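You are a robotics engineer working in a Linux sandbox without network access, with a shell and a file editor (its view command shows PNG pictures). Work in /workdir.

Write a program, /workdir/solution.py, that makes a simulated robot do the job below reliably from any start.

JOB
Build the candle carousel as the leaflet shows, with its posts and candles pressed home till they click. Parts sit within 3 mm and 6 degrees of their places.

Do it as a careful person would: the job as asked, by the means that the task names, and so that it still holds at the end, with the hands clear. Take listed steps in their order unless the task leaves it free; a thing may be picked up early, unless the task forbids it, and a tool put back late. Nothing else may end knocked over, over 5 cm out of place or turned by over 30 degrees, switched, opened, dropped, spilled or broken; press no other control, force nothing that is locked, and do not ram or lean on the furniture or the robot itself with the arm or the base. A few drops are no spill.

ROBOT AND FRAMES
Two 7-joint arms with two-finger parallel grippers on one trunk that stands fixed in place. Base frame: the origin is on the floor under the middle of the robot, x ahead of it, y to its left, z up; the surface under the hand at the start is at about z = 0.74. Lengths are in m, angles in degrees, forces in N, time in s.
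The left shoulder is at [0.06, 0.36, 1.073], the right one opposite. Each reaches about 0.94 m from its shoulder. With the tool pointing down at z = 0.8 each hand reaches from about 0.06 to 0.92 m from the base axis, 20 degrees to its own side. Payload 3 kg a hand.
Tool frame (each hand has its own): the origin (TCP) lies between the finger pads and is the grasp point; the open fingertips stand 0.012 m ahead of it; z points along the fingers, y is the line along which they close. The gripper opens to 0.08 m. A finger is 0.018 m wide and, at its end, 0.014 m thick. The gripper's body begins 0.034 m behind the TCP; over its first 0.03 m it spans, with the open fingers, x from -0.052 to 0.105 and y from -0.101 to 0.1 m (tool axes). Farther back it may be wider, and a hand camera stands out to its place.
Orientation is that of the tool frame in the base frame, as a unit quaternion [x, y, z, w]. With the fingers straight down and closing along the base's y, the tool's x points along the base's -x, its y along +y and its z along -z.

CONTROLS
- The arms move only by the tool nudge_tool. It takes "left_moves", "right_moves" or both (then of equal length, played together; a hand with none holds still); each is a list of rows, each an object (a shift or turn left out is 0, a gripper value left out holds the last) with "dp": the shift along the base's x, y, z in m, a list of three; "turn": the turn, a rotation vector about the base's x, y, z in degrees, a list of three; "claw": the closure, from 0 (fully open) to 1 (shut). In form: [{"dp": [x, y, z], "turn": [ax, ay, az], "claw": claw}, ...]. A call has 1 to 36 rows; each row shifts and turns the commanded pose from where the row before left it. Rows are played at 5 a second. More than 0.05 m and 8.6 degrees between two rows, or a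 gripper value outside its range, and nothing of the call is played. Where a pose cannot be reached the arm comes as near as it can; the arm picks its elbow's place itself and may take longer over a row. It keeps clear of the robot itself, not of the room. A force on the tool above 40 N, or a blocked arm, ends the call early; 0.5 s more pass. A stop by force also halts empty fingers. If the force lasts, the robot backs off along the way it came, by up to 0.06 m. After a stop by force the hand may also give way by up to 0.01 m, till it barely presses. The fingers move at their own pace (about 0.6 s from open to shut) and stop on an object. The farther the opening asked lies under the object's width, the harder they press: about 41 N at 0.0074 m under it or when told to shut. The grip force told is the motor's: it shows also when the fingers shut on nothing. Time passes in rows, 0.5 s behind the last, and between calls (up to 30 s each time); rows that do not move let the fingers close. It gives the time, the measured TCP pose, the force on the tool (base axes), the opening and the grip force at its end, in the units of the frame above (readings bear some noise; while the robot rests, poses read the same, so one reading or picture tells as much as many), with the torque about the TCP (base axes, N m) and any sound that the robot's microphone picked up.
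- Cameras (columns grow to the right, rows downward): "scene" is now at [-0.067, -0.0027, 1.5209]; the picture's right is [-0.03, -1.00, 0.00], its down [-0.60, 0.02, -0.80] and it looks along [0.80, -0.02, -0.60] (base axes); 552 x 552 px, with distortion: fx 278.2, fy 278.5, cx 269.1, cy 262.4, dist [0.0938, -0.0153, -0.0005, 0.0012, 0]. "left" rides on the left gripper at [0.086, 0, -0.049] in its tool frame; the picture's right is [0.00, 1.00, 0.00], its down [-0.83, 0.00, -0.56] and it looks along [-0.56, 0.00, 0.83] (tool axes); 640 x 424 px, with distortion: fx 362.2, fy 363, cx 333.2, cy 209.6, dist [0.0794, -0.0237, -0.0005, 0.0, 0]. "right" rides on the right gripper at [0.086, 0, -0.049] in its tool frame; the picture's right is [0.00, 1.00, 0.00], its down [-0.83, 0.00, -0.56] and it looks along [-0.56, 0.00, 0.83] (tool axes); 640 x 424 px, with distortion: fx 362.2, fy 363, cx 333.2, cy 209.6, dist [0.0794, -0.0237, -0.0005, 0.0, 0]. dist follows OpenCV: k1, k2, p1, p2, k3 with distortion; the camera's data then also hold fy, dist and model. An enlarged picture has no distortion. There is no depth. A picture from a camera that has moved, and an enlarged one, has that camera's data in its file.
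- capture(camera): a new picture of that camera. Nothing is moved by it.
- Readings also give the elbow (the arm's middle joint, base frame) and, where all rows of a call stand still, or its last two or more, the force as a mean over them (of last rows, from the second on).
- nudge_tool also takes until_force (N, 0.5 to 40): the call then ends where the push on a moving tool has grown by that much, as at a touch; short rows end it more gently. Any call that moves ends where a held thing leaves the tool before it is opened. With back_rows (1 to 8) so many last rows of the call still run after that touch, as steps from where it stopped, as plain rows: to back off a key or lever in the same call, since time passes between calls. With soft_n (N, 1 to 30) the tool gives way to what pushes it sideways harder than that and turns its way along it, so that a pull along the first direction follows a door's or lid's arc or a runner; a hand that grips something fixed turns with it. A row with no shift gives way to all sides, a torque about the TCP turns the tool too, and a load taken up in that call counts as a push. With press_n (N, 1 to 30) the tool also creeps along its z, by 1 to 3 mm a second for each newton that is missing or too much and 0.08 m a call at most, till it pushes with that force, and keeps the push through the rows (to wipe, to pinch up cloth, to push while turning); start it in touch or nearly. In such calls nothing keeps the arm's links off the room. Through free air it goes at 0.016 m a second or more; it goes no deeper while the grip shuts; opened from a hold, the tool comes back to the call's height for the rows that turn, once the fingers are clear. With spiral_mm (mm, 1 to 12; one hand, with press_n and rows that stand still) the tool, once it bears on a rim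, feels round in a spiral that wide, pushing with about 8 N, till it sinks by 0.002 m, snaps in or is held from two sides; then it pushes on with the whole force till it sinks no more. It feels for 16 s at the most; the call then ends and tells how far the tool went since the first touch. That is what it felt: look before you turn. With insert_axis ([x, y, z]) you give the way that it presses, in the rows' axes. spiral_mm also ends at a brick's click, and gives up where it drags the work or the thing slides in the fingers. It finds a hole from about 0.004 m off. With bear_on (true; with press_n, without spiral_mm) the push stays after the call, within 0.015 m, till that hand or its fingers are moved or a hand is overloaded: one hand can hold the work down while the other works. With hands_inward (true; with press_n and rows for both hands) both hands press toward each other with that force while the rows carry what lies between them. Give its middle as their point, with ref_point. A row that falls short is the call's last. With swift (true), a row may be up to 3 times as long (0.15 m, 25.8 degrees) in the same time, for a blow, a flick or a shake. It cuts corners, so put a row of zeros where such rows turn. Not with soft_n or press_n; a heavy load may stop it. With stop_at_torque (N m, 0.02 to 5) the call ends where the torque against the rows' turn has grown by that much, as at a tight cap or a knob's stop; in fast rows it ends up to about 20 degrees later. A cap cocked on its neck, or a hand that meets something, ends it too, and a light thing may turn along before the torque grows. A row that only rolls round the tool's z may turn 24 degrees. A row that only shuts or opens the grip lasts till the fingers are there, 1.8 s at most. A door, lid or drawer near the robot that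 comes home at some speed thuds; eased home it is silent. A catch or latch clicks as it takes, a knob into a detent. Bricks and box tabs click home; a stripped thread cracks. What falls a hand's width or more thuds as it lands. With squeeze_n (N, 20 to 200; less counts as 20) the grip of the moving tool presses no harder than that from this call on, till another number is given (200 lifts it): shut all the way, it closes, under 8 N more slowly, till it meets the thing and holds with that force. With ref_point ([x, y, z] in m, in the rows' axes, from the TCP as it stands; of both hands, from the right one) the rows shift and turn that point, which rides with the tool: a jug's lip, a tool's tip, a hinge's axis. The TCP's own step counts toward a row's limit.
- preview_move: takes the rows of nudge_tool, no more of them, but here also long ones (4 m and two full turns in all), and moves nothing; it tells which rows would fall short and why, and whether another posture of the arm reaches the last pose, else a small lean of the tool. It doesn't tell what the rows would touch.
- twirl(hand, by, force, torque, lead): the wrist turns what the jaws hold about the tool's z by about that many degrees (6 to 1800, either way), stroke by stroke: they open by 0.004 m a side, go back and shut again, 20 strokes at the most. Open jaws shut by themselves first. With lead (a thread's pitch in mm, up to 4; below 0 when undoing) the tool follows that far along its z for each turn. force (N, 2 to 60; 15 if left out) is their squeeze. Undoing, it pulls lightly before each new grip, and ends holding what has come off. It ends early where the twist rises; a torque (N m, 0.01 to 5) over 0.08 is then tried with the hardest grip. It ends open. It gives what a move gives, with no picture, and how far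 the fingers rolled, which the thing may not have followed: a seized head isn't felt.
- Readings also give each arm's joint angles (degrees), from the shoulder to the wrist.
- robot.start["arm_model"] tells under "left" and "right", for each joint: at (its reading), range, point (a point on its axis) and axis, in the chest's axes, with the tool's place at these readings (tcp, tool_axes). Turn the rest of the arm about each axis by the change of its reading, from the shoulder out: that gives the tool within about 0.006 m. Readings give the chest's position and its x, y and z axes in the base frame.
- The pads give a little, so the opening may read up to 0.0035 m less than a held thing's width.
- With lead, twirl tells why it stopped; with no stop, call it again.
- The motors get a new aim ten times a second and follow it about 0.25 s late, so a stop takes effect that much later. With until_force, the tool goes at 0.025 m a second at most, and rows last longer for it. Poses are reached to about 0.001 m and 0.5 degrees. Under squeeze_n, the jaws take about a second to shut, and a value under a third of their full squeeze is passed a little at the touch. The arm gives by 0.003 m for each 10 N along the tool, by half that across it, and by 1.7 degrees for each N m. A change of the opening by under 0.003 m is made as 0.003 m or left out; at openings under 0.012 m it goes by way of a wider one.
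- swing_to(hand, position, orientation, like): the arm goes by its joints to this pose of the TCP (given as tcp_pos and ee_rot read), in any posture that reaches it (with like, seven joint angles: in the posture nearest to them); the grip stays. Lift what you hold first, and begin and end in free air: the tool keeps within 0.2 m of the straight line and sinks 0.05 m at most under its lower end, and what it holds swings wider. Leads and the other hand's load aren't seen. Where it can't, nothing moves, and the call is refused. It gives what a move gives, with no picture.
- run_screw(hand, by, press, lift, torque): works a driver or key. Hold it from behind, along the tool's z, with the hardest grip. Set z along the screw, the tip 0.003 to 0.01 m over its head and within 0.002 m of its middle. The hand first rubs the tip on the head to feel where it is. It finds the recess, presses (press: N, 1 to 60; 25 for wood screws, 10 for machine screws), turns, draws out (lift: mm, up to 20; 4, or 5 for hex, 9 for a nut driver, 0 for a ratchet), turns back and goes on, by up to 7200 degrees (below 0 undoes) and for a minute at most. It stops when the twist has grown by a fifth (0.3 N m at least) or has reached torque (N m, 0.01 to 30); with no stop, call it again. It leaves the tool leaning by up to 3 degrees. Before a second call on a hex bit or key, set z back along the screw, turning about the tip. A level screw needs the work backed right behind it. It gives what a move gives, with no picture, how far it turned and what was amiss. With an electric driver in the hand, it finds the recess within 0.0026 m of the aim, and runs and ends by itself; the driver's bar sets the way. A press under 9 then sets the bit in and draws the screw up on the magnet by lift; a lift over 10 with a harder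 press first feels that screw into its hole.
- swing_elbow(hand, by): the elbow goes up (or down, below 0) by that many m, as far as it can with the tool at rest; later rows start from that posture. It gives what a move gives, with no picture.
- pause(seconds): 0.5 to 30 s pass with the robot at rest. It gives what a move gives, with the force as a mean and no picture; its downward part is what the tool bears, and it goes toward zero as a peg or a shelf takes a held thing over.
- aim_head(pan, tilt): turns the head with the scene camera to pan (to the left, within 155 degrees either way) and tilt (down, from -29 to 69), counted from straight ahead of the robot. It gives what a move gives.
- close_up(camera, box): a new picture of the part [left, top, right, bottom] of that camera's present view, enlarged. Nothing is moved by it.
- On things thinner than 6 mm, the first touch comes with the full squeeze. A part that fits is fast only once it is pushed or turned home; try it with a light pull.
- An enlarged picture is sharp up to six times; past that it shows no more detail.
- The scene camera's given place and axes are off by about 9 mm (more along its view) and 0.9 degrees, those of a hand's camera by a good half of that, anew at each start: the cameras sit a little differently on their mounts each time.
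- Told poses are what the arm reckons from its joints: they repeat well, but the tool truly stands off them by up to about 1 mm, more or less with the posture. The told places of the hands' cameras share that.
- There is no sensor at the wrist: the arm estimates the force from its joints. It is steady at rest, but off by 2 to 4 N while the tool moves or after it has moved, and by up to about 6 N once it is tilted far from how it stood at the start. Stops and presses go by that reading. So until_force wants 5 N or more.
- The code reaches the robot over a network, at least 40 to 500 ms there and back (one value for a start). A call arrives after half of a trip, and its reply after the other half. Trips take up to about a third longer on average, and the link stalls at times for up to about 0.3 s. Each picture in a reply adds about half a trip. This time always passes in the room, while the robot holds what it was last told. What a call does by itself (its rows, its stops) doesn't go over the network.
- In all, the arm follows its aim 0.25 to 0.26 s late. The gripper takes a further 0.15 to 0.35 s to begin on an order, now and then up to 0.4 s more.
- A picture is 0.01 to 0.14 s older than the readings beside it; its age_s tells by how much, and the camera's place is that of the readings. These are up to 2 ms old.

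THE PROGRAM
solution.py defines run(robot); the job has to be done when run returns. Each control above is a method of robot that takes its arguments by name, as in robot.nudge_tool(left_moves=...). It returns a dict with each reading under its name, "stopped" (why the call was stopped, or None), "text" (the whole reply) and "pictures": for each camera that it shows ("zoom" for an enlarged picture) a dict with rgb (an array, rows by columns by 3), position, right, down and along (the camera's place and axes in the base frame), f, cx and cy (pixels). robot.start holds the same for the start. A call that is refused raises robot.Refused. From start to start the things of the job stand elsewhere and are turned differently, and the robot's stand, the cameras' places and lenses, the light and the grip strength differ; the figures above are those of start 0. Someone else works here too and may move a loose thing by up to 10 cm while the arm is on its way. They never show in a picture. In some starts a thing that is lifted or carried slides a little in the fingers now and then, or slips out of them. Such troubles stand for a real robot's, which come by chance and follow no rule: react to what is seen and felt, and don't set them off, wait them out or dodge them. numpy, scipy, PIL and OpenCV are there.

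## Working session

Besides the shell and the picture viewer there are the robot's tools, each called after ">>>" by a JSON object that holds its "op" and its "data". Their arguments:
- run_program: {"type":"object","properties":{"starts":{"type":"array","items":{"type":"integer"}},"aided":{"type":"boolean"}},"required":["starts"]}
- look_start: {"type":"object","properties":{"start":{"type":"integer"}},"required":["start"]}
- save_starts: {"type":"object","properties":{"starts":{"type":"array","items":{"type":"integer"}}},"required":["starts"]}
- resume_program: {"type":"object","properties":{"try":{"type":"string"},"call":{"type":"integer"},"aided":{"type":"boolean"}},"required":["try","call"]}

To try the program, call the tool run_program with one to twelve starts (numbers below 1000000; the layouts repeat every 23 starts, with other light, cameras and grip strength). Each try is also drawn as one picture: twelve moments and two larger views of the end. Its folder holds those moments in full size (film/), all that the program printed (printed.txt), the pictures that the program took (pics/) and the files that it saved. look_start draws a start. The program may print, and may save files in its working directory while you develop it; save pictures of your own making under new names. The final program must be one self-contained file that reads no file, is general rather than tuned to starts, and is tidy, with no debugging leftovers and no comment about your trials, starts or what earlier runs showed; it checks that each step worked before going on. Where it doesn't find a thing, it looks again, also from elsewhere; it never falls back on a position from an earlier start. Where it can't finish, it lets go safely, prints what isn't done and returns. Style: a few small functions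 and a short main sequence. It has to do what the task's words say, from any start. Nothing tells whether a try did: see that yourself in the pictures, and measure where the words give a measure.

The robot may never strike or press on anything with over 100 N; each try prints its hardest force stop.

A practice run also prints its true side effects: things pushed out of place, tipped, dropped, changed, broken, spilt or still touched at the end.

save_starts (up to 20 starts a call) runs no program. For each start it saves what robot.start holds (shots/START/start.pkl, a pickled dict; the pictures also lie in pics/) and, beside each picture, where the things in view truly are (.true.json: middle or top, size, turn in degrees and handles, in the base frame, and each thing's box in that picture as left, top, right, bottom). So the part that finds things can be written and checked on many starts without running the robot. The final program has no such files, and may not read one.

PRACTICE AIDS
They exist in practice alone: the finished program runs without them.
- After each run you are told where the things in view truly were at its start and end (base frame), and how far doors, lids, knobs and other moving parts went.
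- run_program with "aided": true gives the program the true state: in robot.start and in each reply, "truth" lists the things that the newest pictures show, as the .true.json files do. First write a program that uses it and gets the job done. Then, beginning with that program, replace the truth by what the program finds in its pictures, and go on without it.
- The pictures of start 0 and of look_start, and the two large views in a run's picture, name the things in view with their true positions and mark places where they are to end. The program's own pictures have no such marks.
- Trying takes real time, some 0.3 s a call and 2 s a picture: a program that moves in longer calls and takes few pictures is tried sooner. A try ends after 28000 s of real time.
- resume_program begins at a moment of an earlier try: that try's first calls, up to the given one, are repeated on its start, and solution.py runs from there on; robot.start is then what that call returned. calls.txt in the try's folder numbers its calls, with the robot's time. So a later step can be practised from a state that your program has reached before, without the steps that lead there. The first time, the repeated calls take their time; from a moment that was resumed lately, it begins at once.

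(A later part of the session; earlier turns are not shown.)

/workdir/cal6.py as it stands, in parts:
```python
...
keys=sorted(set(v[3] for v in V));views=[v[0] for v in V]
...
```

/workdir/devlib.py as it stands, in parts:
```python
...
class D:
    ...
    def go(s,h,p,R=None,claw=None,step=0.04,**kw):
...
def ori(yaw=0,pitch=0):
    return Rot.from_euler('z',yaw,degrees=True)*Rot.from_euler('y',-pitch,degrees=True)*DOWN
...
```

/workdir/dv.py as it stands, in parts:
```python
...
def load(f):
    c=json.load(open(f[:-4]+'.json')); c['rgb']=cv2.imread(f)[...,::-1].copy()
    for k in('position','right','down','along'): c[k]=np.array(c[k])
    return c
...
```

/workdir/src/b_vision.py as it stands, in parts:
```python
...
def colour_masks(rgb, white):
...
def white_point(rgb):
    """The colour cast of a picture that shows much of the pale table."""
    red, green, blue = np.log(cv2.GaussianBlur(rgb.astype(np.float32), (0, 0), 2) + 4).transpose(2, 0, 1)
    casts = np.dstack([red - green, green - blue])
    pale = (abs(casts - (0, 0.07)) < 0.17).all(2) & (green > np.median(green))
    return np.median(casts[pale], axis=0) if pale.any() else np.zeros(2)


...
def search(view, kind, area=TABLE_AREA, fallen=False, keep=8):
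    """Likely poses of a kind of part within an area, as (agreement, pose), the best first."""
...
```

View /workdir/start0/pics/000_scene.png

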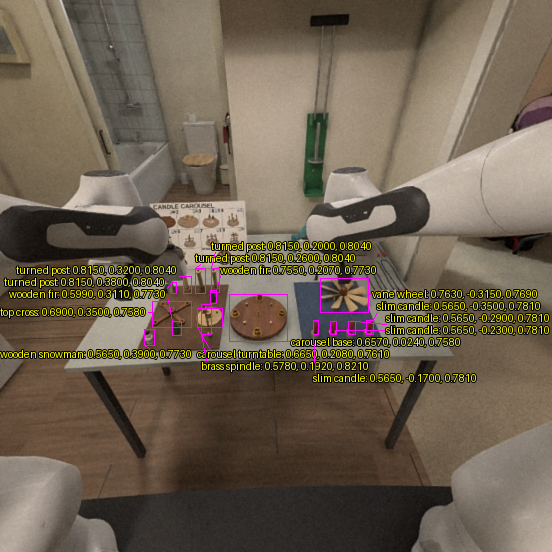

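View /workdir/start0/pics/000_left.png

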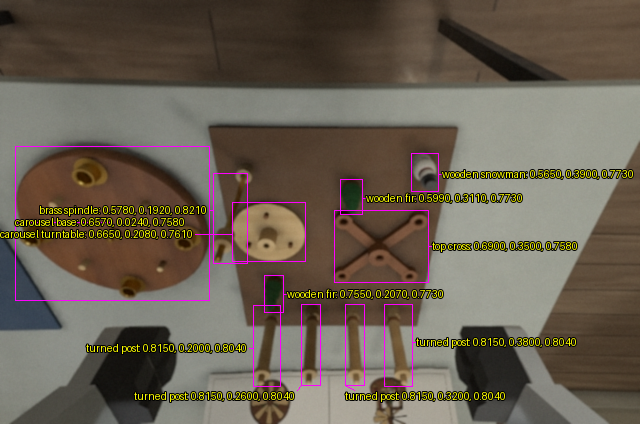

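```bash
cd /workdir; python -c "
import json
T=json.load(open('shots/0/pics/000_scene.true.json'))
print(T.keys())
for t in T['things']: print({k:v for k,v in t.items() if k not in('box',)})
"; cat cal6.py; cat cal7.py; cat mont.py; cat dv.py; ls runs/008_start0 runs/008_start0/*; cat runs/008_start0/out.txt | cut -c1-200
```

```text
dict_keys(['time_s', 'things'])
{'name': 'carousel base', 'centre': [0.657, 0.024, 0.758], 'size': [0.212, 0.212, 0.037], 'yaw': 178.0, 'tilt': 0, 'foot_top_z': [0.74, 0.777]}
{'name': 'carousel turntable', 'centre': [0.665, 0.208, 0.761], 'size': [0.092, 0.092, 0.03], 'yaw': -90.0, 'tilt': 0, 'foot_top_z': [0.746, 0.776]}
{'name': 'wooden snowman', 'centre': [0.565, 0.39, 0.773], 'size': [0.024, 0.024, 0.054], 'yaw': -90.0, 'tilt': 0, 'foot_top_z': [0.746, 0.8]}
{'name': 'wooden fir', 'centre': [0.755, 0.207, 0.773], 'size': [0.026, 0.026, 0.055], 'yaw': 174.0, 'tilt': 0, 'foot_top_z': [0.746, 0.801]}
{'name': 'wooden fir', 'centre': [0.599, 0.311, 0.773], 'size': [0.026, 0.026, 0.055], 'yaw': 51.0, 'tilt': 0, 'foot_top_z': [0.746, 0.801]}
{'name': 'top cross', 'centre': [0.69, 0.35, 0.758], 'size': [0.115, 0.115, 0.024], 'yaw': -90.0, 'tilt': 0, 'foot_top_z': [0.746, 0.77]}
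{'name': 'brass spindle', 'centre': [0.578, 0.192, 0.821], 'size': [0.016, 0.016, 0.15], 'yaw': -90.0, 'tilt': 3, 'foot_top_z': [0.746, 0.896]}
{'name': 'vane wheel', 'centre': [0.763, -0.315, 0.769], 'size': [0.19, 0.19, 0.046], 'yaw': 12.0, 'tilt': 0, 'foot_top_z': [0.746, 0.792]}
{'name': 'turned post', 'centre': [0.815, 0.38, 0.804], 'size': [0.021, 0.021, 0.117], 'yaw': -90.0, 'tilt': 0, 'foot_top_z': [0.746, 0.863]}
{'name': 'turned post', 'centre': [0.815, 0.32, 0.804], 'size': [0.021, 0.021, 0.117], 'yaw': -90.0, 'tilt': 0, 'foot_top_z': [0.746, 0.863]}
{'name': 'turned post', 'centre': [0.815, 0.26, 0.804], 'size': [0.021, 0.021, 0.117], 'yaw': -90.0, 'tilt': 0, 'foot_top_z': [0.746, 0.863]}
{'name': 'turned post', 'centre': [0.815, 0.2, 0.804], 'size': [0.021, 0.021, 0.117], 'yaw': -90.0, 'tilt': 0, 'foot_top_z': [0.746, 0.863]}
{'name': 'slim candle', 'centre': [0.565, -0.17, 0.781], 'size': [0.014, 0.014, 0.07], 'yaw': -90.0, 'tilt': 0, 'foot_top_z': [0.746, 0.816]}
{'name': 'slim candle', 'centre': [0.565, -0.23, 0.781], 'size': [0.014, 0.014, 0.07], 'yaw': -90.0, 'tilt': 0, 'foot_top_z': [0.746, 0.816]}
{'name': 'slim candle', 'centre': [0.565, -0.29, 0.781], 'size': [0.014, 0.014, 0.07], 'yaw': -90.0, 'tilt': 0, 'foot_top_z': [0.746, 0.816]}
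{'name': 'slim candle', 'centre': [0.565, -0.35, 0.781], 'size': [0.014, 0.014, 0.07], 'yaw': -90.0, 'tilt': 0, 'foot_top_z': [0.746, 0.816]}
import sys; sys.argv=sys.argv[:1]
src=open('cal3.py').read().split('ims=[]')[0]; exec(src)
fit={'base':{'R0': 106, 'R1': 103, 'H': 20, 'zr': 16, 'Rc': 86, 'Rd': 66, 'cupr': 10.24, 'dishr': 15.69, 'dishz': 23.3, 'rim': 8.25, 'dr': 3.85, 'dh': 32.83, 'pr': 2.84, 'ph': 35.92, 'colr': 7.82, 'colh': 24.23},
'turntable':{'R': 46.0, 'h': 6, 'r': 11, 'pr': 2.9, 'ph': 13, 'Rp': 31, 'hole': 4.13},
'cross':{'w': 6.7, 'ah': 9.15, 'R': 66, 'r': 14, 'er': 11, 'eh': 10, 'hole': 5.6, 'ehole': 5.7},
'post':{'fr': 10.5, 'fh': 16, 'r': 8, 'b0': 20.01, 'br': 9.1, 'b1': 22.8, 'b2': 25.0, 'c0': 99, 'cr': 10.5, 'c1': 105, 'pr': 4, 'p1': 115.09},
'candle':{'r': 7, 's': 64, 'tr': 2.05, 'hr': 13, 'hh': 18.0},
'snowman':{'r0': 11, 'r1': 12.15, 'z1': 16.61, 'z2': 22.33, 'r3': 8.44, 'z3': 29.08, 'z4': 32.03, 'r5': 8.76, 'z5': 34.29, 'z6': 43, 'r6': 9, 'z7': 45, 'r8': 6},
'wheel':{'R': 16, 'h': 21.16, 'r': 12, 's': 39, 'tr': 6, 'top': 45}}
names=list(fit)
V=[]
for n in names:
    V+=[(View(l[3]),l[0],n,tuple(l[3]['position'])) for l in log if l[1]==n]
    V+=[(View(c:=load(f'runs/004_start0/pics/{k}_zoom.png')),'left',n,tuple(c['position'])) for k in extra.get(n,[])]
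V+=[(View(c:=load(f)),'left','base',tuple(c['position'])) for f in sorted(glob.glob('runs/005_start0/pics/0[23]*left.png'))]
V+=[(View(c:=load('runs/004_start0/pics/022_zoom.png')),'right','candle',tuple(c['position']))]
keys=sorted(set(v[3] for v in V));views=[v[0] for v in V]
bd=list(fit['base']);pc=np.load('p_cal.npy')
shapes={n:S[n][0](fit[n]) for n in names}
def model(p):
    M={'left':nudged(np.eye(4),p[:6]),'right':nudged(np.eye(4),p[6:12])};W={'left':p[12:15],'right':p[15:18]}
    sh=dict(shapes);sh['base']=base(dict(zip(bd,p[18:34])))
    T={n:frame(np.array(S[n][2])+p[34+4*i:37+4*i],turn('z',S[n][3]+p[37+4*i])) for i,n in enumerate(names)}
    k0=34+4*len(names)
    return [M[v[1]] for v in V],[[(sh[v[2]],frame(W[v[1]]+p[k0+3*keys.index(v[3]):][:3])@T[v[2]])] for v in V]
p0=np.r_[pc[:6]-[0,0,.002,0,0,0],np.array([1.456,-1.351,8,13.354,-12.254,3.356])/1e3,np.zeros(6),list(fit['base'].values()),np.zeros(4*len(names)+3*len(keys))]
sig=([.005]*3+[.01]*3)*2+[.001]*6+[1,1,1,1,.01,.01]+[1]*10+[.0003,.0003,.0001,1]*len(names)+[.0003]*3*len(keys)
p,e=gfit(model,p0,sig,views,[8,8,6,6,5,4,3,3,2,2,2])
print(p[:18]*1e3);print({k:round(float(x),2) for k,x in zip(bd,p[18:34])})
for i,n in enumerate(names): print(n,p[34+4*i:38+4*i]*[1e3,1e3,1e3,1])
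print((p[34+4*len(names):]*1e3).reshape(-1,3).std(0))
np.save('p5.npy',p)
src=open('cal3.py').read()
src=src.replace("MR=np.load('MR.npy')","p5=np.load('p5.npy');ML=nudged(np.eye(4),p5[:6]);MR=nudged(np.eye(4),p5[6:12])")
src=src.replace("S={'base'","""def wheel(d):
    lines=[]
    for a in range(0,360,45):
        q=np.array([[20,d['y0'],d['z0']],[88,d['y1'],d['z1']],[20,d['y2'],d['z2']],[88,d['y3'],d['z3']]])@turn('z',a).T
        lines+=[q[:2],q[2:]]
    return Shape([(0,0,[(d['R'],d['h']-2,0),(d['R'],d['h']),(d['r'],d['h'],0),(d['r'],d['s']),(d['tr'],d['top'])])],[],lines)
S={'base'""").replace("tr=6,top=45),[.763,-.315,.746],0)","tr=6,top=45,y0=4,z0=14,y1=14,z1=20,y2=-4,z2=10,y3=-14,z3=5),[.763,-.315,.746],12)").replace("('base','turntable','cross')","('base','turntable','cross','wheel')").replace("'wheel':[1]","'wheel':[0,3]").replace("[1.5]*len(D)","[2.5]*len(D)").replace("[5,5,4,3,3,3,2,2,2,2]","[9,9,7,7,5,5,4,3,3,3,2,2,2,2]")
exec(src)
v=View(load('runs/003_start0/pics/002_left.png'),ML)
def ray(v,u): 
    x=cv2.undistortPoints(np.array([[u]],float),np.array([[v.lens[0],0,v.lens[2]],[0,v.lens[1],v.lens[3]],[0,0,1]]),np.array(v.dist,float))[0,0]
    return v.pose[:3,:3]@np.r_[x,1]
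o=v.pose[:3,3];c=[]
for u in((108,387),(545,377)):
    r=ray(v,(639-u[0],423-u[1]));c.append(o+r*(.74-o[2])/r[2]);print('leaflet foot',c[-1])
r=ray(v,(639-128,423-92));print('top',o+r*(c[0][1]-o[1])/r[1])
import sys,cv2,numpy as np
# usage: mont.py out cols rot files...
out,cols,rot=sys.argv[1],int(sys.argv[2]),int(sys.argv[3])
ims=[]
for f in sys.argv[4:]:
    im=cv2.imread(f)
    if rot: im=im[::-1,::-1].copy()
    cv2.putText(im,f.split('/')[-1][:-4] if 'shots' not in f else f[6:-4],(4,16),0,0.5,(0,255,255),1)
    ims.append(im)
H=max(i.shape[0] for i in ims);W=max(i.shape[1] for i in ims)
rows=(len(ims)+cols-1)//cols
M=np.zeros((rows*H,cols*W,3),np.uint8)
for k,i in enumerate(ims):
    M[k//cols*H:k//cols*H+i.shape[0],k%cols*W:k%cols*W+i.shape[1]]=i
cv2.imwrite(out,M)
import json,glob,cv2,numpy as np
from devlib import *
def load(f):
    c=json.load(open(f[:-4]+'.json')); c['rgb']=cv2.imread(f)[...,::-1].copy()
    for k in('position','right','down','along'): c[k]=np.array(c[k])
    return c
def rectify(c,O,U,V,u,v,res):
    us=np.arange(u[0],u[1],res);vs=np.arange(v[1],v[0],-res)
    P=np.array(O)+us[None,:,None]*np.array(U)+vs[:,None,None]*np.array(V)
    uv=proj(c,P.reshape(-1,3)).reshape(len(vs),len(us),2).astype(np.float32)
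    return cv2.remap(c['rgb'],uv[...,0],uv[...,1],cv2.INTER_CUBIC)
def grid(im,u,v,res,step,lab=2):
    o=im.copy()
    for k in range(int(np.ceil(u[0]/step)),int(u[1]/step)+1):
        x=int(round((k*step-u[0])/res)); cv2.line(o,(x,0),(x,im.shape[0]),(0,255,255),1)
    for k in range(int(np.ceil(v[0]/step)),int(v[1]/step)+1):
        y=int(round((v[1]-k*step)/res)); cv2.line(o,(0,y),(im.shape[1],y),(0,255,255),1)
    o=cv2.addWeighted(o,0.25,im,0.75,0)
    for k in range(int(np.ceil(u[0]/step)),int(u[1]/step)+1):
        if k%lab==0: cv2.putText(o,'%d'%round(k*step*1000),(int((k*step-u[0])/res)-8,12),0,0.35,(255,255,0),1)
    for k in range(int(np.ceil(v[0]/step)),int(v[1]/step)+1):
        if k%lab==0: cv2.putText(o,'%d'%round(k*step*1000),(0,int((v[1]-k*step)/res)+4),0,0.35,(255,255,0),1)
    return o
def save(f,im): cv2.imwrite(f,im[...,::-1])
runs/008_start0/calls.txt
runs/008_start0/film.png
runs/008_start0/out.txt
runs/008_start0/printed.txt
runs/008_start0/solution.py

runs/008_start0:
calls.txt
film
film.png
out.txt
pics
printed.txt
solution.py

runs/008_start0/film:
00_0s.png
01_6s.png
02_17s.png
03_23s.png
04_29s.png
05_35s.png
06_41s.png
07_52s.png
08_58s.png
09_64s.png
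10_70s.png
11_75s.png

runs/008_start0/pics:
000_left.json
000_left.png
000_right.json
000_right.png
000_scene.json
000_scene.png
012_left.json
012_left.png
036_scene.json
036_scene.png
047_right.json
047_right.png
068_scene.json
068_scene.png
close 10.9 [0.8153, 0.3807, 0.8322] [0.8, -1.5, 1.8] 0.0161 41.1  []
up 12.1 [0.8144, 0.3797, 0.9227] [0.9, -0.3, -0.2] 0.0161 41.3  []
hover [0.61249604 0.07293805 0.847     ] 16.5 [0.613, 0.0724, 0.8676] [1.0, -0.1, -1.5] 0.0161 40.6  []
down 17.4 [0.6129, 0.0726, 0.8651] [1.2, 0.3, -0.5] 0.0161 41.0  []
down 18.2 [0.6128, 0.0726, 0.8629] [1.7, 0.4, -0.3] 0.0161 41.0  []
down 19.0 [0.6128, 0.0728, 0.8608] [1.1, 0.9, 0.1] 0.0161 41.1  []
down 19.8 [0.6129, 0.0726, 0.8591] [1.1, 0.5, -0.2] 0.0161 41.2  []
down 20.6 [0.6129, 0.0726, 0.857] [1.8, 0.0, 0.4] 0.0161 40.7  []
down 21.4 [0.613, 0.0726, 0.8557] [1.7, -0.2, 0.4] 0.0161 40.9  []
down 22.2 [0.6132, 0.0727, 0.8534] [1.5, -0.5, 0.6] 0.0161 41.1  []
down 23.0 [0.6129, 0.0728, 0.851] [1.3, -0.2, -0.6] 0.0161 41.1  []
down 23.8 [0.6127, 0.0728, 0.8489] [1.5, -0.1, 0.3] 0.0161 40.6  []
down 24.6 [0.6131, 0.0726, 0.8477] [1.0, 0.7, 3.3] 0.0161 41.1  []
down 25.4 [0.6132, 0.0726, 0.8477] [0.6, 0.7, 5.7] 0.0161 40.9  []
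down 26.2 [0.6134, 0.0724, 0.8476] [-0.7, 1.5, 9.6] 0.0161 41.0  []
down 27.0 [0.6138, 0.0721, 0.8474] [-2.1, 2.4, 13.6] 0.0161 40.9  []
down 27.8 [0.6138, 0.0719, 0.8473] [-1.6, 3.1, 16.9] 0.0161 40.7  []
down 28.6 [0.6134, 0.0722, 0.8465] [-4.2, 2.6, 19.3] 0.0161 40.9  ['heard: snap']
down 29.4 [0.6135, 0.0721, 0.8465] [-6.6, 4.9, 23.3] 0.0161 41.0  []
open 31.4 [0.6131, 0.0726, 0.8464] [1.9, -0.3, 0.6] 0.04 0.0  []
up 32.6 [0.6128, 0.0723, 0.9548] [1.4, -1.0, -1.9] 0.04 0.1  []
[([0.612, 0.073, 0.819], -90.0, 0, [0.76, 0.877]), ([0.815, 0.32, 0.804], -90.0, 0, [0.746, 0.863]), ([0.815, 0.26, 0.804], -90.0, 0, [0.746, 0.863]), ([0.815, 0.2, 0.804], -90.0, 0, [0.746, 0.863])]
close 42.2 [0.5653, -0.1704, 0.8014] [-1.6, -0.9, 0.1] 0.0139 40.4  []
up 44.2 [0.5643, -0.1686, 0.8917] [-1.3, -1.4, -0.7] 0.0139 40.5  []
hover [ 0.65309878 -0.06171147  0.833     ] 47.5 [0.6533, -0.0617, 0.8367] [-0.8, -0.5, 0.6] 0.0139 40.9  []
down 48.4 [0.6532, -0.0617, 0.8343] [-0.3, -0.3, 0.9] 0.0139 40.7  []
down 49.2 [0.6533, -0.0617, 0.8335] [-0.3, -0.5, 1.1] 0.0139 40.7  []
down 50.0 [0.6532, -0.0617, 0.831] [-0.6, 0.1, 0.5] 0.0139 41.4  []
down 50.8 [0.6532, -0.0616, 0.829] [-0.4, 0.2, 0.9] 0.0139 40.7  []
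down 51.6 [0.6533, -0.0618, 0.8269] [-0.7, 0.6, 1.2] 0.0139 41.3  []
down 52.4 [0.6535, -0.0624, 0.8252] [0.1, 2.3, 2.1] 0.0139 41.0  []
down 53.2 [0.6529, -0.0619, 0.823] [0.3, 1.6, 2.2] 0.0139 40.7  []
down 54.0 [0.6529, -0.062, 0.8204] [-0.2, 0.5, 1.6] 0.0139 40.7  []
down 54.8 [0.653, -0.0621, 0.8196] [-0.6, 0.5, 3.0] 0.0139 41.4  []
down 55.5 [0.6534, -0.0618, 0.8195] [-1.5, -0.1, 7.5] 0.0139 40.5  []
down 56.4 [0.6537, -0.0614, 0.8194] [-3.3, -0.6, 11.0] 0.0139 40.8  []
down 57.2 [0.6537, -0.0615, 0.8194] [-1.9, 0.6, 12.3] 0.0139 40.4  []
down 58.0 [0.6539, -0.0615, 0.8193] [-2.8, 0.2, 15.9] 0.0139 41.3  []
down 58.8 [0.6537, -0.0618, 0.8184] [-4.3, -0.5, 18.2] 0.0139 40.6  ['heard: snap']
open 60.8 [0.6536, -0.0617, 0.8183] [-0.5, 1.0, 1.5] 0.04 0.1  []
up 62.0 [0.653, -0.0626, 0.9281] [-0.5, -0.2, 0.1] 0.04 0.1  []
[([0.653, -0.062, 0.798], -90.0, 0, [0.763, 0.833]), ([0.565, -0.23, 0.781], -90.0, 0, [0.746, 0.816]), ([0.565, -0.29, 0.781], -90.0, 0, [0.746, 0.816]), ([0.565, -0.35, 0.781], -90.0, 0, [0.746, 0.8
lo 65.4 [0.5723, 0.028, 0.8197] [-1.0, -0.1, 3.5] 0.04 0.1 stopped in row 4 (right hand): the force on the tool passed its limit  []
close 66.6 [0.5724, 0.028, 0.8199] [-1.2, -0.1, 4.0] 0.0 31.9  []
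drag 68.2 [0.5318, 0.028, 0.8195] [0.0, 0.1, 0.3] 0.0 32.4  []
drag 69.8 [0.4923, 0.0283, 0.8192] [-1.6, 0.1, 0.3] 0.0 31.5  []
turn 72.0 [0.5122, 0.083, 0.8188] [-0.3, -0.6, 1.3] 0.0 31.9  []
open 73.2 [0.5122, 0.0831, 0.819] [-0.3, -0.5, 1.6] 0.04 0.0  []
up 74.6 [0.5118, 0.0827, 0.9794] [0.0, 0.7, -1.4] 0.04 0.1  []
```

```bash
cd /workdir; cp devlib.py solution.py; cat >> solution.py <<'E'
import re
def run(robot):
    d=D(robot);F=open('out.txt','w')
    def show(l,r=None):
        if r is not None: d.last=r
        r=d.last;print(l,r['t'],r[h+'_tcp_pos'],r[h+'_contact_force'],r[h+'_moment'],r[h+'_gripper_width'],r[h+'_grasp_force'],(r['stopped'] or '')[:70],[x for x in r['text'].split('\n') if re.search('sound|click|hear',x)],file=F,flush=True)
    def rows(l,R,**k): show(l,robot.nudge_tool(**{h+'_moves':R},**k))
    def truth(n):
        r=robot.capture(camera='scene');print([(t['centre'],t['yaw'],t['tilt'],t['foot_top_z']) for t in r['truth'] if n in t['name']],file=F,flush=True)
    B=np.array([.657,.0242,0]);u=lambda a:np.array([np.cos(np.radians(a-2.6)),np.sin(np.radians(a-2.6)),0]);Z=np.array([0,0,1.])
    h='right'
    d.go('left',[0.40,0.42,1.08])
    P=B+.086*u(180)+Z*.777
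    d.go(h,P+Z*.15,ori(0),claw=.5);truth('base');d.go(h,P);d.go(h,P);show('lo')
    rows('close',[{'claw':1}])
    rows('drag',[{'dp':[-0.008,0,0]}]*5)
    rows('drag',[{'dp':[-0.008,0,0]}]*5)
    robot.capture(camera='right');truth('base')
    rows('drag',[{'dp':[0,-0.005,0]}]*4)
    truth('base')
    rows('turn',[{'turn':[0,0,5]}]*8,ref_point=[0.086,0,0])
    truth('base')
    rows('open',[{'claw':0.5}])
    rows('up',[{'dp':[0,0,0.04]}]*4)
    truth('base')
E
```

```text
(no output)
```

>>> {"op": "run_program", "data": {"starts": [0], "aided": true}}

```text
start 0: the program ran to its end; ended at 18 s after 17 calls; force stops 0; side effects: none; picture: runs/009_start0/film.png
truly, at the start (base frame, m): carousel base middle [0.657, 0.024, 0.758], turned 178.0 degrees; carousel turntable middle [0.665, 0.208, 0.761], turned -90.0 degrees; wooden snowman middle [0.565, 0.39, 0.773], turned -90.0 degrees; wooden fir middle [0.755, 0.207, 0.773], turned 174.0 degrees; wooden fir middle [0.599, 0.311, 0.773], turned 51.0 degrees; top cross middle [0.69, 0.35, 0.758], turned -90.0 degrees; brass spindle middle [0.578, 0.192, 0.821], turned -90.0 degrees; vane wheel middle [0.763, -0.315, 0.769], turned 12.0 degrees; turned post middle [0.815, 0.38, 0.804], turned -90.0 degrees; turned post middle [0.815, 0.32, 0.804], turned -90.0 degrees; turned post middle [0.815, 0.26, 0.804], turned -90.0 degrees; turned post middle [0.815, 0.2, 0.804], turned -90.0 degrees; slim candle middle [0.565, -0.17, 0.781], turned -90.0 degrees; slim candle middle [0.565, -0.23, 0.781], turned -90.0 degrees; slim candle middle [0.565, -0.29, 0.781], turned -90.0 degrees; slim candle middle [0.565, -0.35, 0.781], turned -90.0 degrees
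truly, at the end (base frame, m): carousel base middle [0.592, -0.01, 0.758], turned -156.0 degrees; carousel turntable middle [0.665, 0.208, 0.761], turned -90.0 degrees; wooden snowman middle [0.565, 0.39, 0.773], turned -90.0 degrees; wooden fir middle [0.755, 0.207, 0.773], turned 174.0 degrees; wooden fir middle [0.599, 0.311, 0.773], turned 51.0 degrees; top cross middle [0.69, 0.35, 0.758], turned -90.0 degrees; brass spindle middle [0.578, 0.192, 0.821], turned -90.0 degrees; vane wheel middle [0.763, -0.315, 0.769], turned 12.0 degrees; turned post middle [0.815, 0.38, 0.804], turned -90.0 degrees; turned post middle [0.815, 0.32, 0.804], turned -90.0 degrees; turned post middle [0.815, 0.26, 0.804], turned -90.0 degrees; turned post middle [0.815, 0.2, 0.804], turned -90.0 degrees; slim candle middle [0.565, -0.17, 0.781], turned -90.0 degrees; slim candle middle [0.565, -0.23, 0.781], turned -90.0 degrees; slim candle middle [0.565, -0.29, 0.781], turned -90.0 degrees; slim candle middle [0.565, -0.35, 0.781], turned -90.0 degrees
```

```bash
cd /workdir; cat runs/009_start0/out.txt; cat runs/009_start0/printed.txt; cat runs/009_start0/calls.txt | cut -c1-200
```

```text
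[([0.657, 0.024, 0.758], 178.0, 0, [0.74, 0.777])]
lo 5.7 [0.5713, 0.028, 0.7764] [-1.6, -0.1, 1.1] [-0.16, -0.22, -0.09] 0.04 0.1  []
close 6.9 [0.5713, 0.0278, 0.7764] [-1.8, -0.9, 1.0] [0.11, -0.27, -0.04] 0.0208 41.0  []
drag 8.5 [0.5318, 0.0285, 0.7762] [1.1, 0.7, 2.2] [-0.14, -0.13, 0.12] 0.0208 40.6  []
drag 10.1 [0.4913, 0.0288, 0.7763] [0.5, -0.6, 1.2] [-0.28, -0.04, -0.08] 0.0208 41.3  []
[([0.58, 0.027, 0.758], 179.0, 0, [0.74, 0.777])]
drag 12.5 [0.4912, 0.0082, 0.7764] [-1.8, 0.5, -0.7] [-0.11, -0.09, -0.02] 0.0208 41.3  []
[([0.58, 0.013, 0.759], -177.0, 0, [0.74, 0.777])]
turn 14.8 [0.5121, -0.0466, 0.7769] [-0.5, -0.3, 2.2] [-0.1, 0.07, -0.3] 0.0203 40.6  []
[([0.592, -0.01, 0.759], -156.0, 0, [0.74, 0.777])]
open 16.7 [0.5121, -0.0466, 0.7768] [-1.3, 0.5, 2.3] [-0.22, -0.12, -0.22] 0.0402 0.1  []
up 18.1 [0.5116, -0.0473, 0.9364] [-1.2, 0.2, 1.2] [-0.12, -0.04, -0.11] 0.0402 0.0  []
[([0.592, -0.01, 0.758], -156.0, 0, [0.74, 0.777])]
1 1.4 s nudge_tool
2 3.4 s nudge_tool
3 3.5 s capture
4 4.9 s nudge_tool
5 5.7 s nudge_tool
6 6.9 s nudge_tool
7 8.5 s nudge_tool
8 10.1 s nudge_tool
9 10.2 s capture
10 10.3 s capture
11 12.5 s nudge_tool
12 12.6 s capture
13 14.8 s nudge_tool
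14 14.9 s capture
15 16.7 s nudge_tool
16 18.1 s nudge_tool
17 18.2 s capture
```

View /workdir/runs/009_start0/film.png

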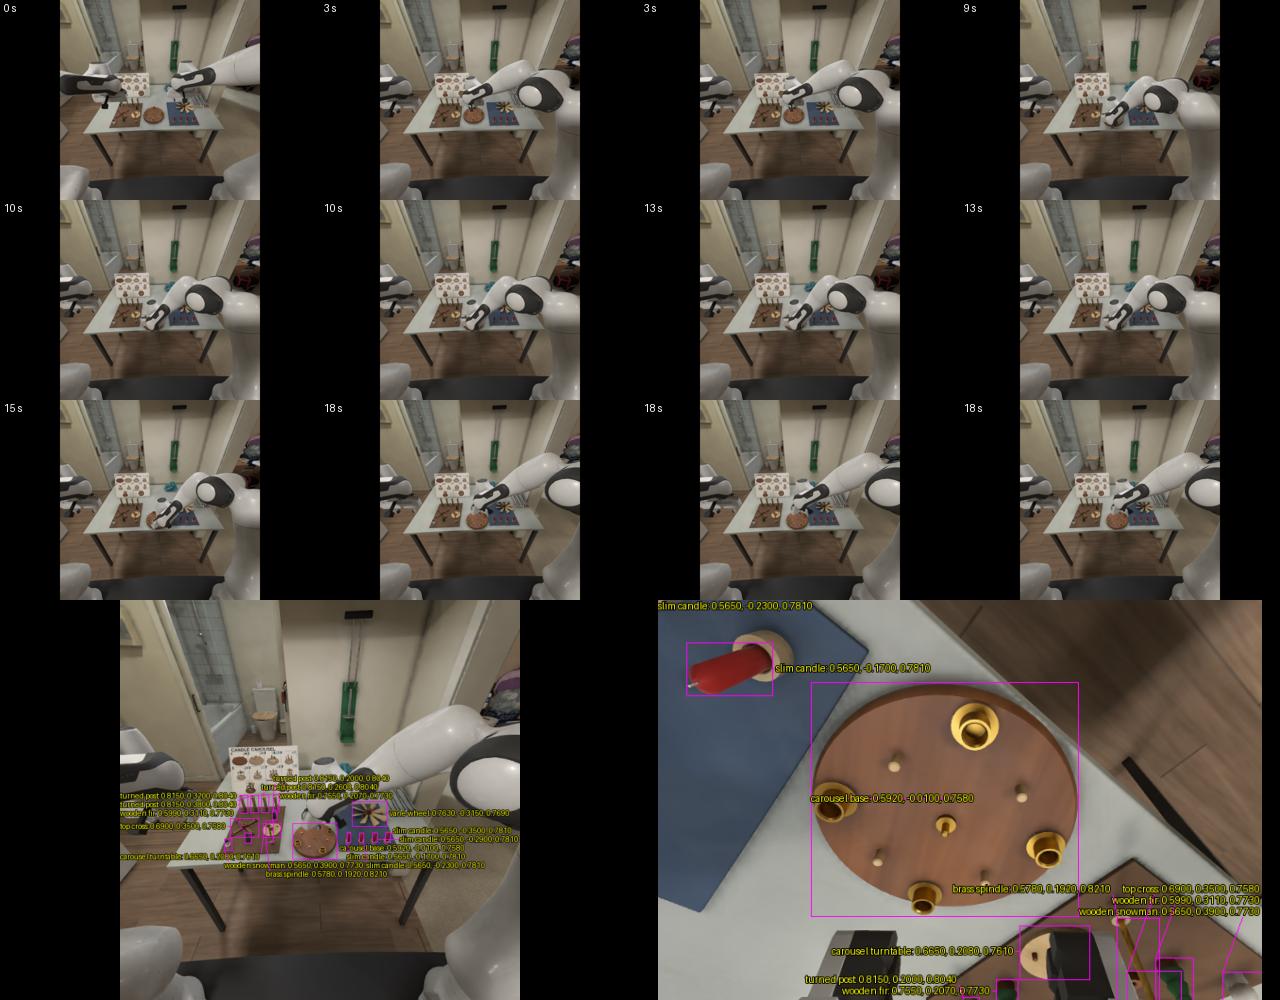

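```bash
cd /workdir; df -h . | tail -1; python - <<'E'
import json,pickle,numpy as np
for s in range(12):
    T=json.load(open(f'shots/{s}/pics/000_scene.true.json'))['things']
    st=pickle.load(open(f'shots/{s}/start.pkl','rb'))
    print(s,[ (t['centre'][:2],t['yaw'],t['foot_top_z'][0]) for t in T if 'base' in t['name']],[t['centre'][:2] for t in T if 'candle' in t['name']][::3],st['left_tcp_pos'],st['right_tcp_pos'],st['left_ee_rot'])
c=st['pictures']['left'];print({k:v for k,v in c.items() if k!='rgb'}); print(st.keys())
E
```

```text
/dev/vda        252G  1.5G   80G   2% /
0 [([0.657, 0.024], 178.0, 0.74)] [[0.565, -0.17], [0.565, -0.35]] [0.4647, 0.2828, 1.0674] [0.5229, -0.1888, 1.0465] [0.0, 1.0, 0.0, 0.001]
1 [([0.77, 0.015], -90.0, 0.74)] [[0.615, -0.17], [0.615, -0.35]] [0.5717, 0.2536, 1.0256] [0.6125, -0.2531, 1.0262] [0.001, 1.0, 0.0, -0.001]
2 [([0.72, -0.035], -90.0, 0.74)] [[0.557, -0.219], [0.553, -0.398]] [0.4762, 0.2091, 1.0878] [0.5488, -0.17, 1.0303] [0.001, 1.0, 0.0, 0.0]
3 [([0.659, -0.042], -90.0, 0.74)] [[0.508, -0.212], [0.503, -0.392]] [0.5212, 0.1785, 1.1039] [0.5101, -0.2402, 1.047] [0.0, 1.0, 0.0, 0.0]
4 [([0.69, 0.113], -89.0, 0.74)] [[0.495, -0.07], [0.503, -0.25]] [0.4337, 0.3614, 1.1093] [0.479, -0.0771, 1.0241] [0.0, 1.0, 0.0, 0.001]
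5 [([0.67, 0.065], -90.0, 0.74)] [[0.501, -0.137], [0.518, -0.316]] [0.4802, 0.2922, 1.0176] [0.5846, -0.1237, 1.0031] [0.0, 1.0, 0.0, 0.0]
6 [([0.737, -0.002], -86.0, 0.74)] [[0.591, -0.185], [0.593, -0.365]] [0.6405, 0.2486, 1.0419] [0.669, -0.1688, 1.0322] [0.001, 1.0, 0.0, 0.001]
7 [([0.709, 0.001], -80.0, 0.74)] [[0.503, -0.195], [0.502, -0.375]] [0.5461, 0.2288, 1.0418] [0.6025, -0.2763, 1.014] [0.001, 1.0, 0.0, 0.0]
8 [([0.782, 0.058], -90.0, 0.74)] [[0.605, -0.126], [0.61, -0.306]] [0.4756, 0.325, 1.0989] [0.6276, -0.1589, 1.0543] [0.0, 1.0, 0.0, 0.001]
9 [([0.703, 0.112], -94.0, 0.74)] [[0.565, -0.07], [0.565, -0.25]] [0.5284, 0.3714, 1.0838] [0.5037, -0.1378, 1.0945] [0.0, 1.0, 0.0, 0.0]
10 [([0.68, 0.059], -92.0, 0.74)] [[0.514, -0.118], [0.509, -0.298]] [0.4871, 0.3018, 1.037] [0.5751, -0.1509, 1.0524] [0.001, 1.0, 0.0, -0.001]
11 [([0.723, 0.034], -89.0, 0.74)] [[0.603, -0.148], [0.606, -0.328]] [0.5406, 0.2908, 1.1033] [0.58, -0.1733, 1.031] [0.0, 1.0, -0.001, 0.001]
{'position': array([0.4533, 0.2906, 1.1512]), 'right': array([-5.e-04,  1.e+00, -9.e-04]), 'down': array([0.8258, 0.001 , 0.564 ]), 'along': array([ 5.640e-01, -4.000e-04, -8.258e-01]), 'f': 362.2, 'cx': 333.2, 'cy': 209.6, 'fy': 363.0, 'dist': array([ 0.0794, -0.0237, -0.0005,  0.    ,  0.    ]), 'model': 'radial', 'age_s': 0.035}
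dict_keys(['stopped', 'text', 't', 'left_tcp_pos', 'left_ee_rot', 'left_contact_force', 'left_moment', 'left_gripper_width', 'left_grasp_force', 'left_joint angles', 'left_elbow', 'right_tcp_pos', 'right_ee_rot', 'right_contact_force', 'right_moment', 'right_gripper_width', 'right_grasp_force', 'right_joint angles', 'right_elbow', 'chest position', 'chest axes', 'head pan, tilt', 'pictures', 'arm_model'])
```

```bash
cd /workdir; cat > t_grey.py <<'E'
import pickle
exec(open('src/a_geometry.py').read()+open('src/b_vision.py').read())
rows=[]
for s in range(12):
    st=pickle.load(open(f'shots/{s}/start.pkl','rb'));c=st['pictures']['right']
    m=colour_masks(c['rgb'],white_point(c['rgb']))['grey']
    o=c['rgb'].copy();o[m]=o[m]*[1,.5,1]
    rows.append(cv2.resize(o[::-1,::-1],None,fx=.5,fy=.5,interpolation=cv2.INTER_AREA))
M=np.vstack([np.hstack(rows[i:i+4]) for i in(0,4,8)]);cv2.imwrite('/tmp/m.png',M[...,::-1])
E
python t_grey.py
```

```text
(no output)
```

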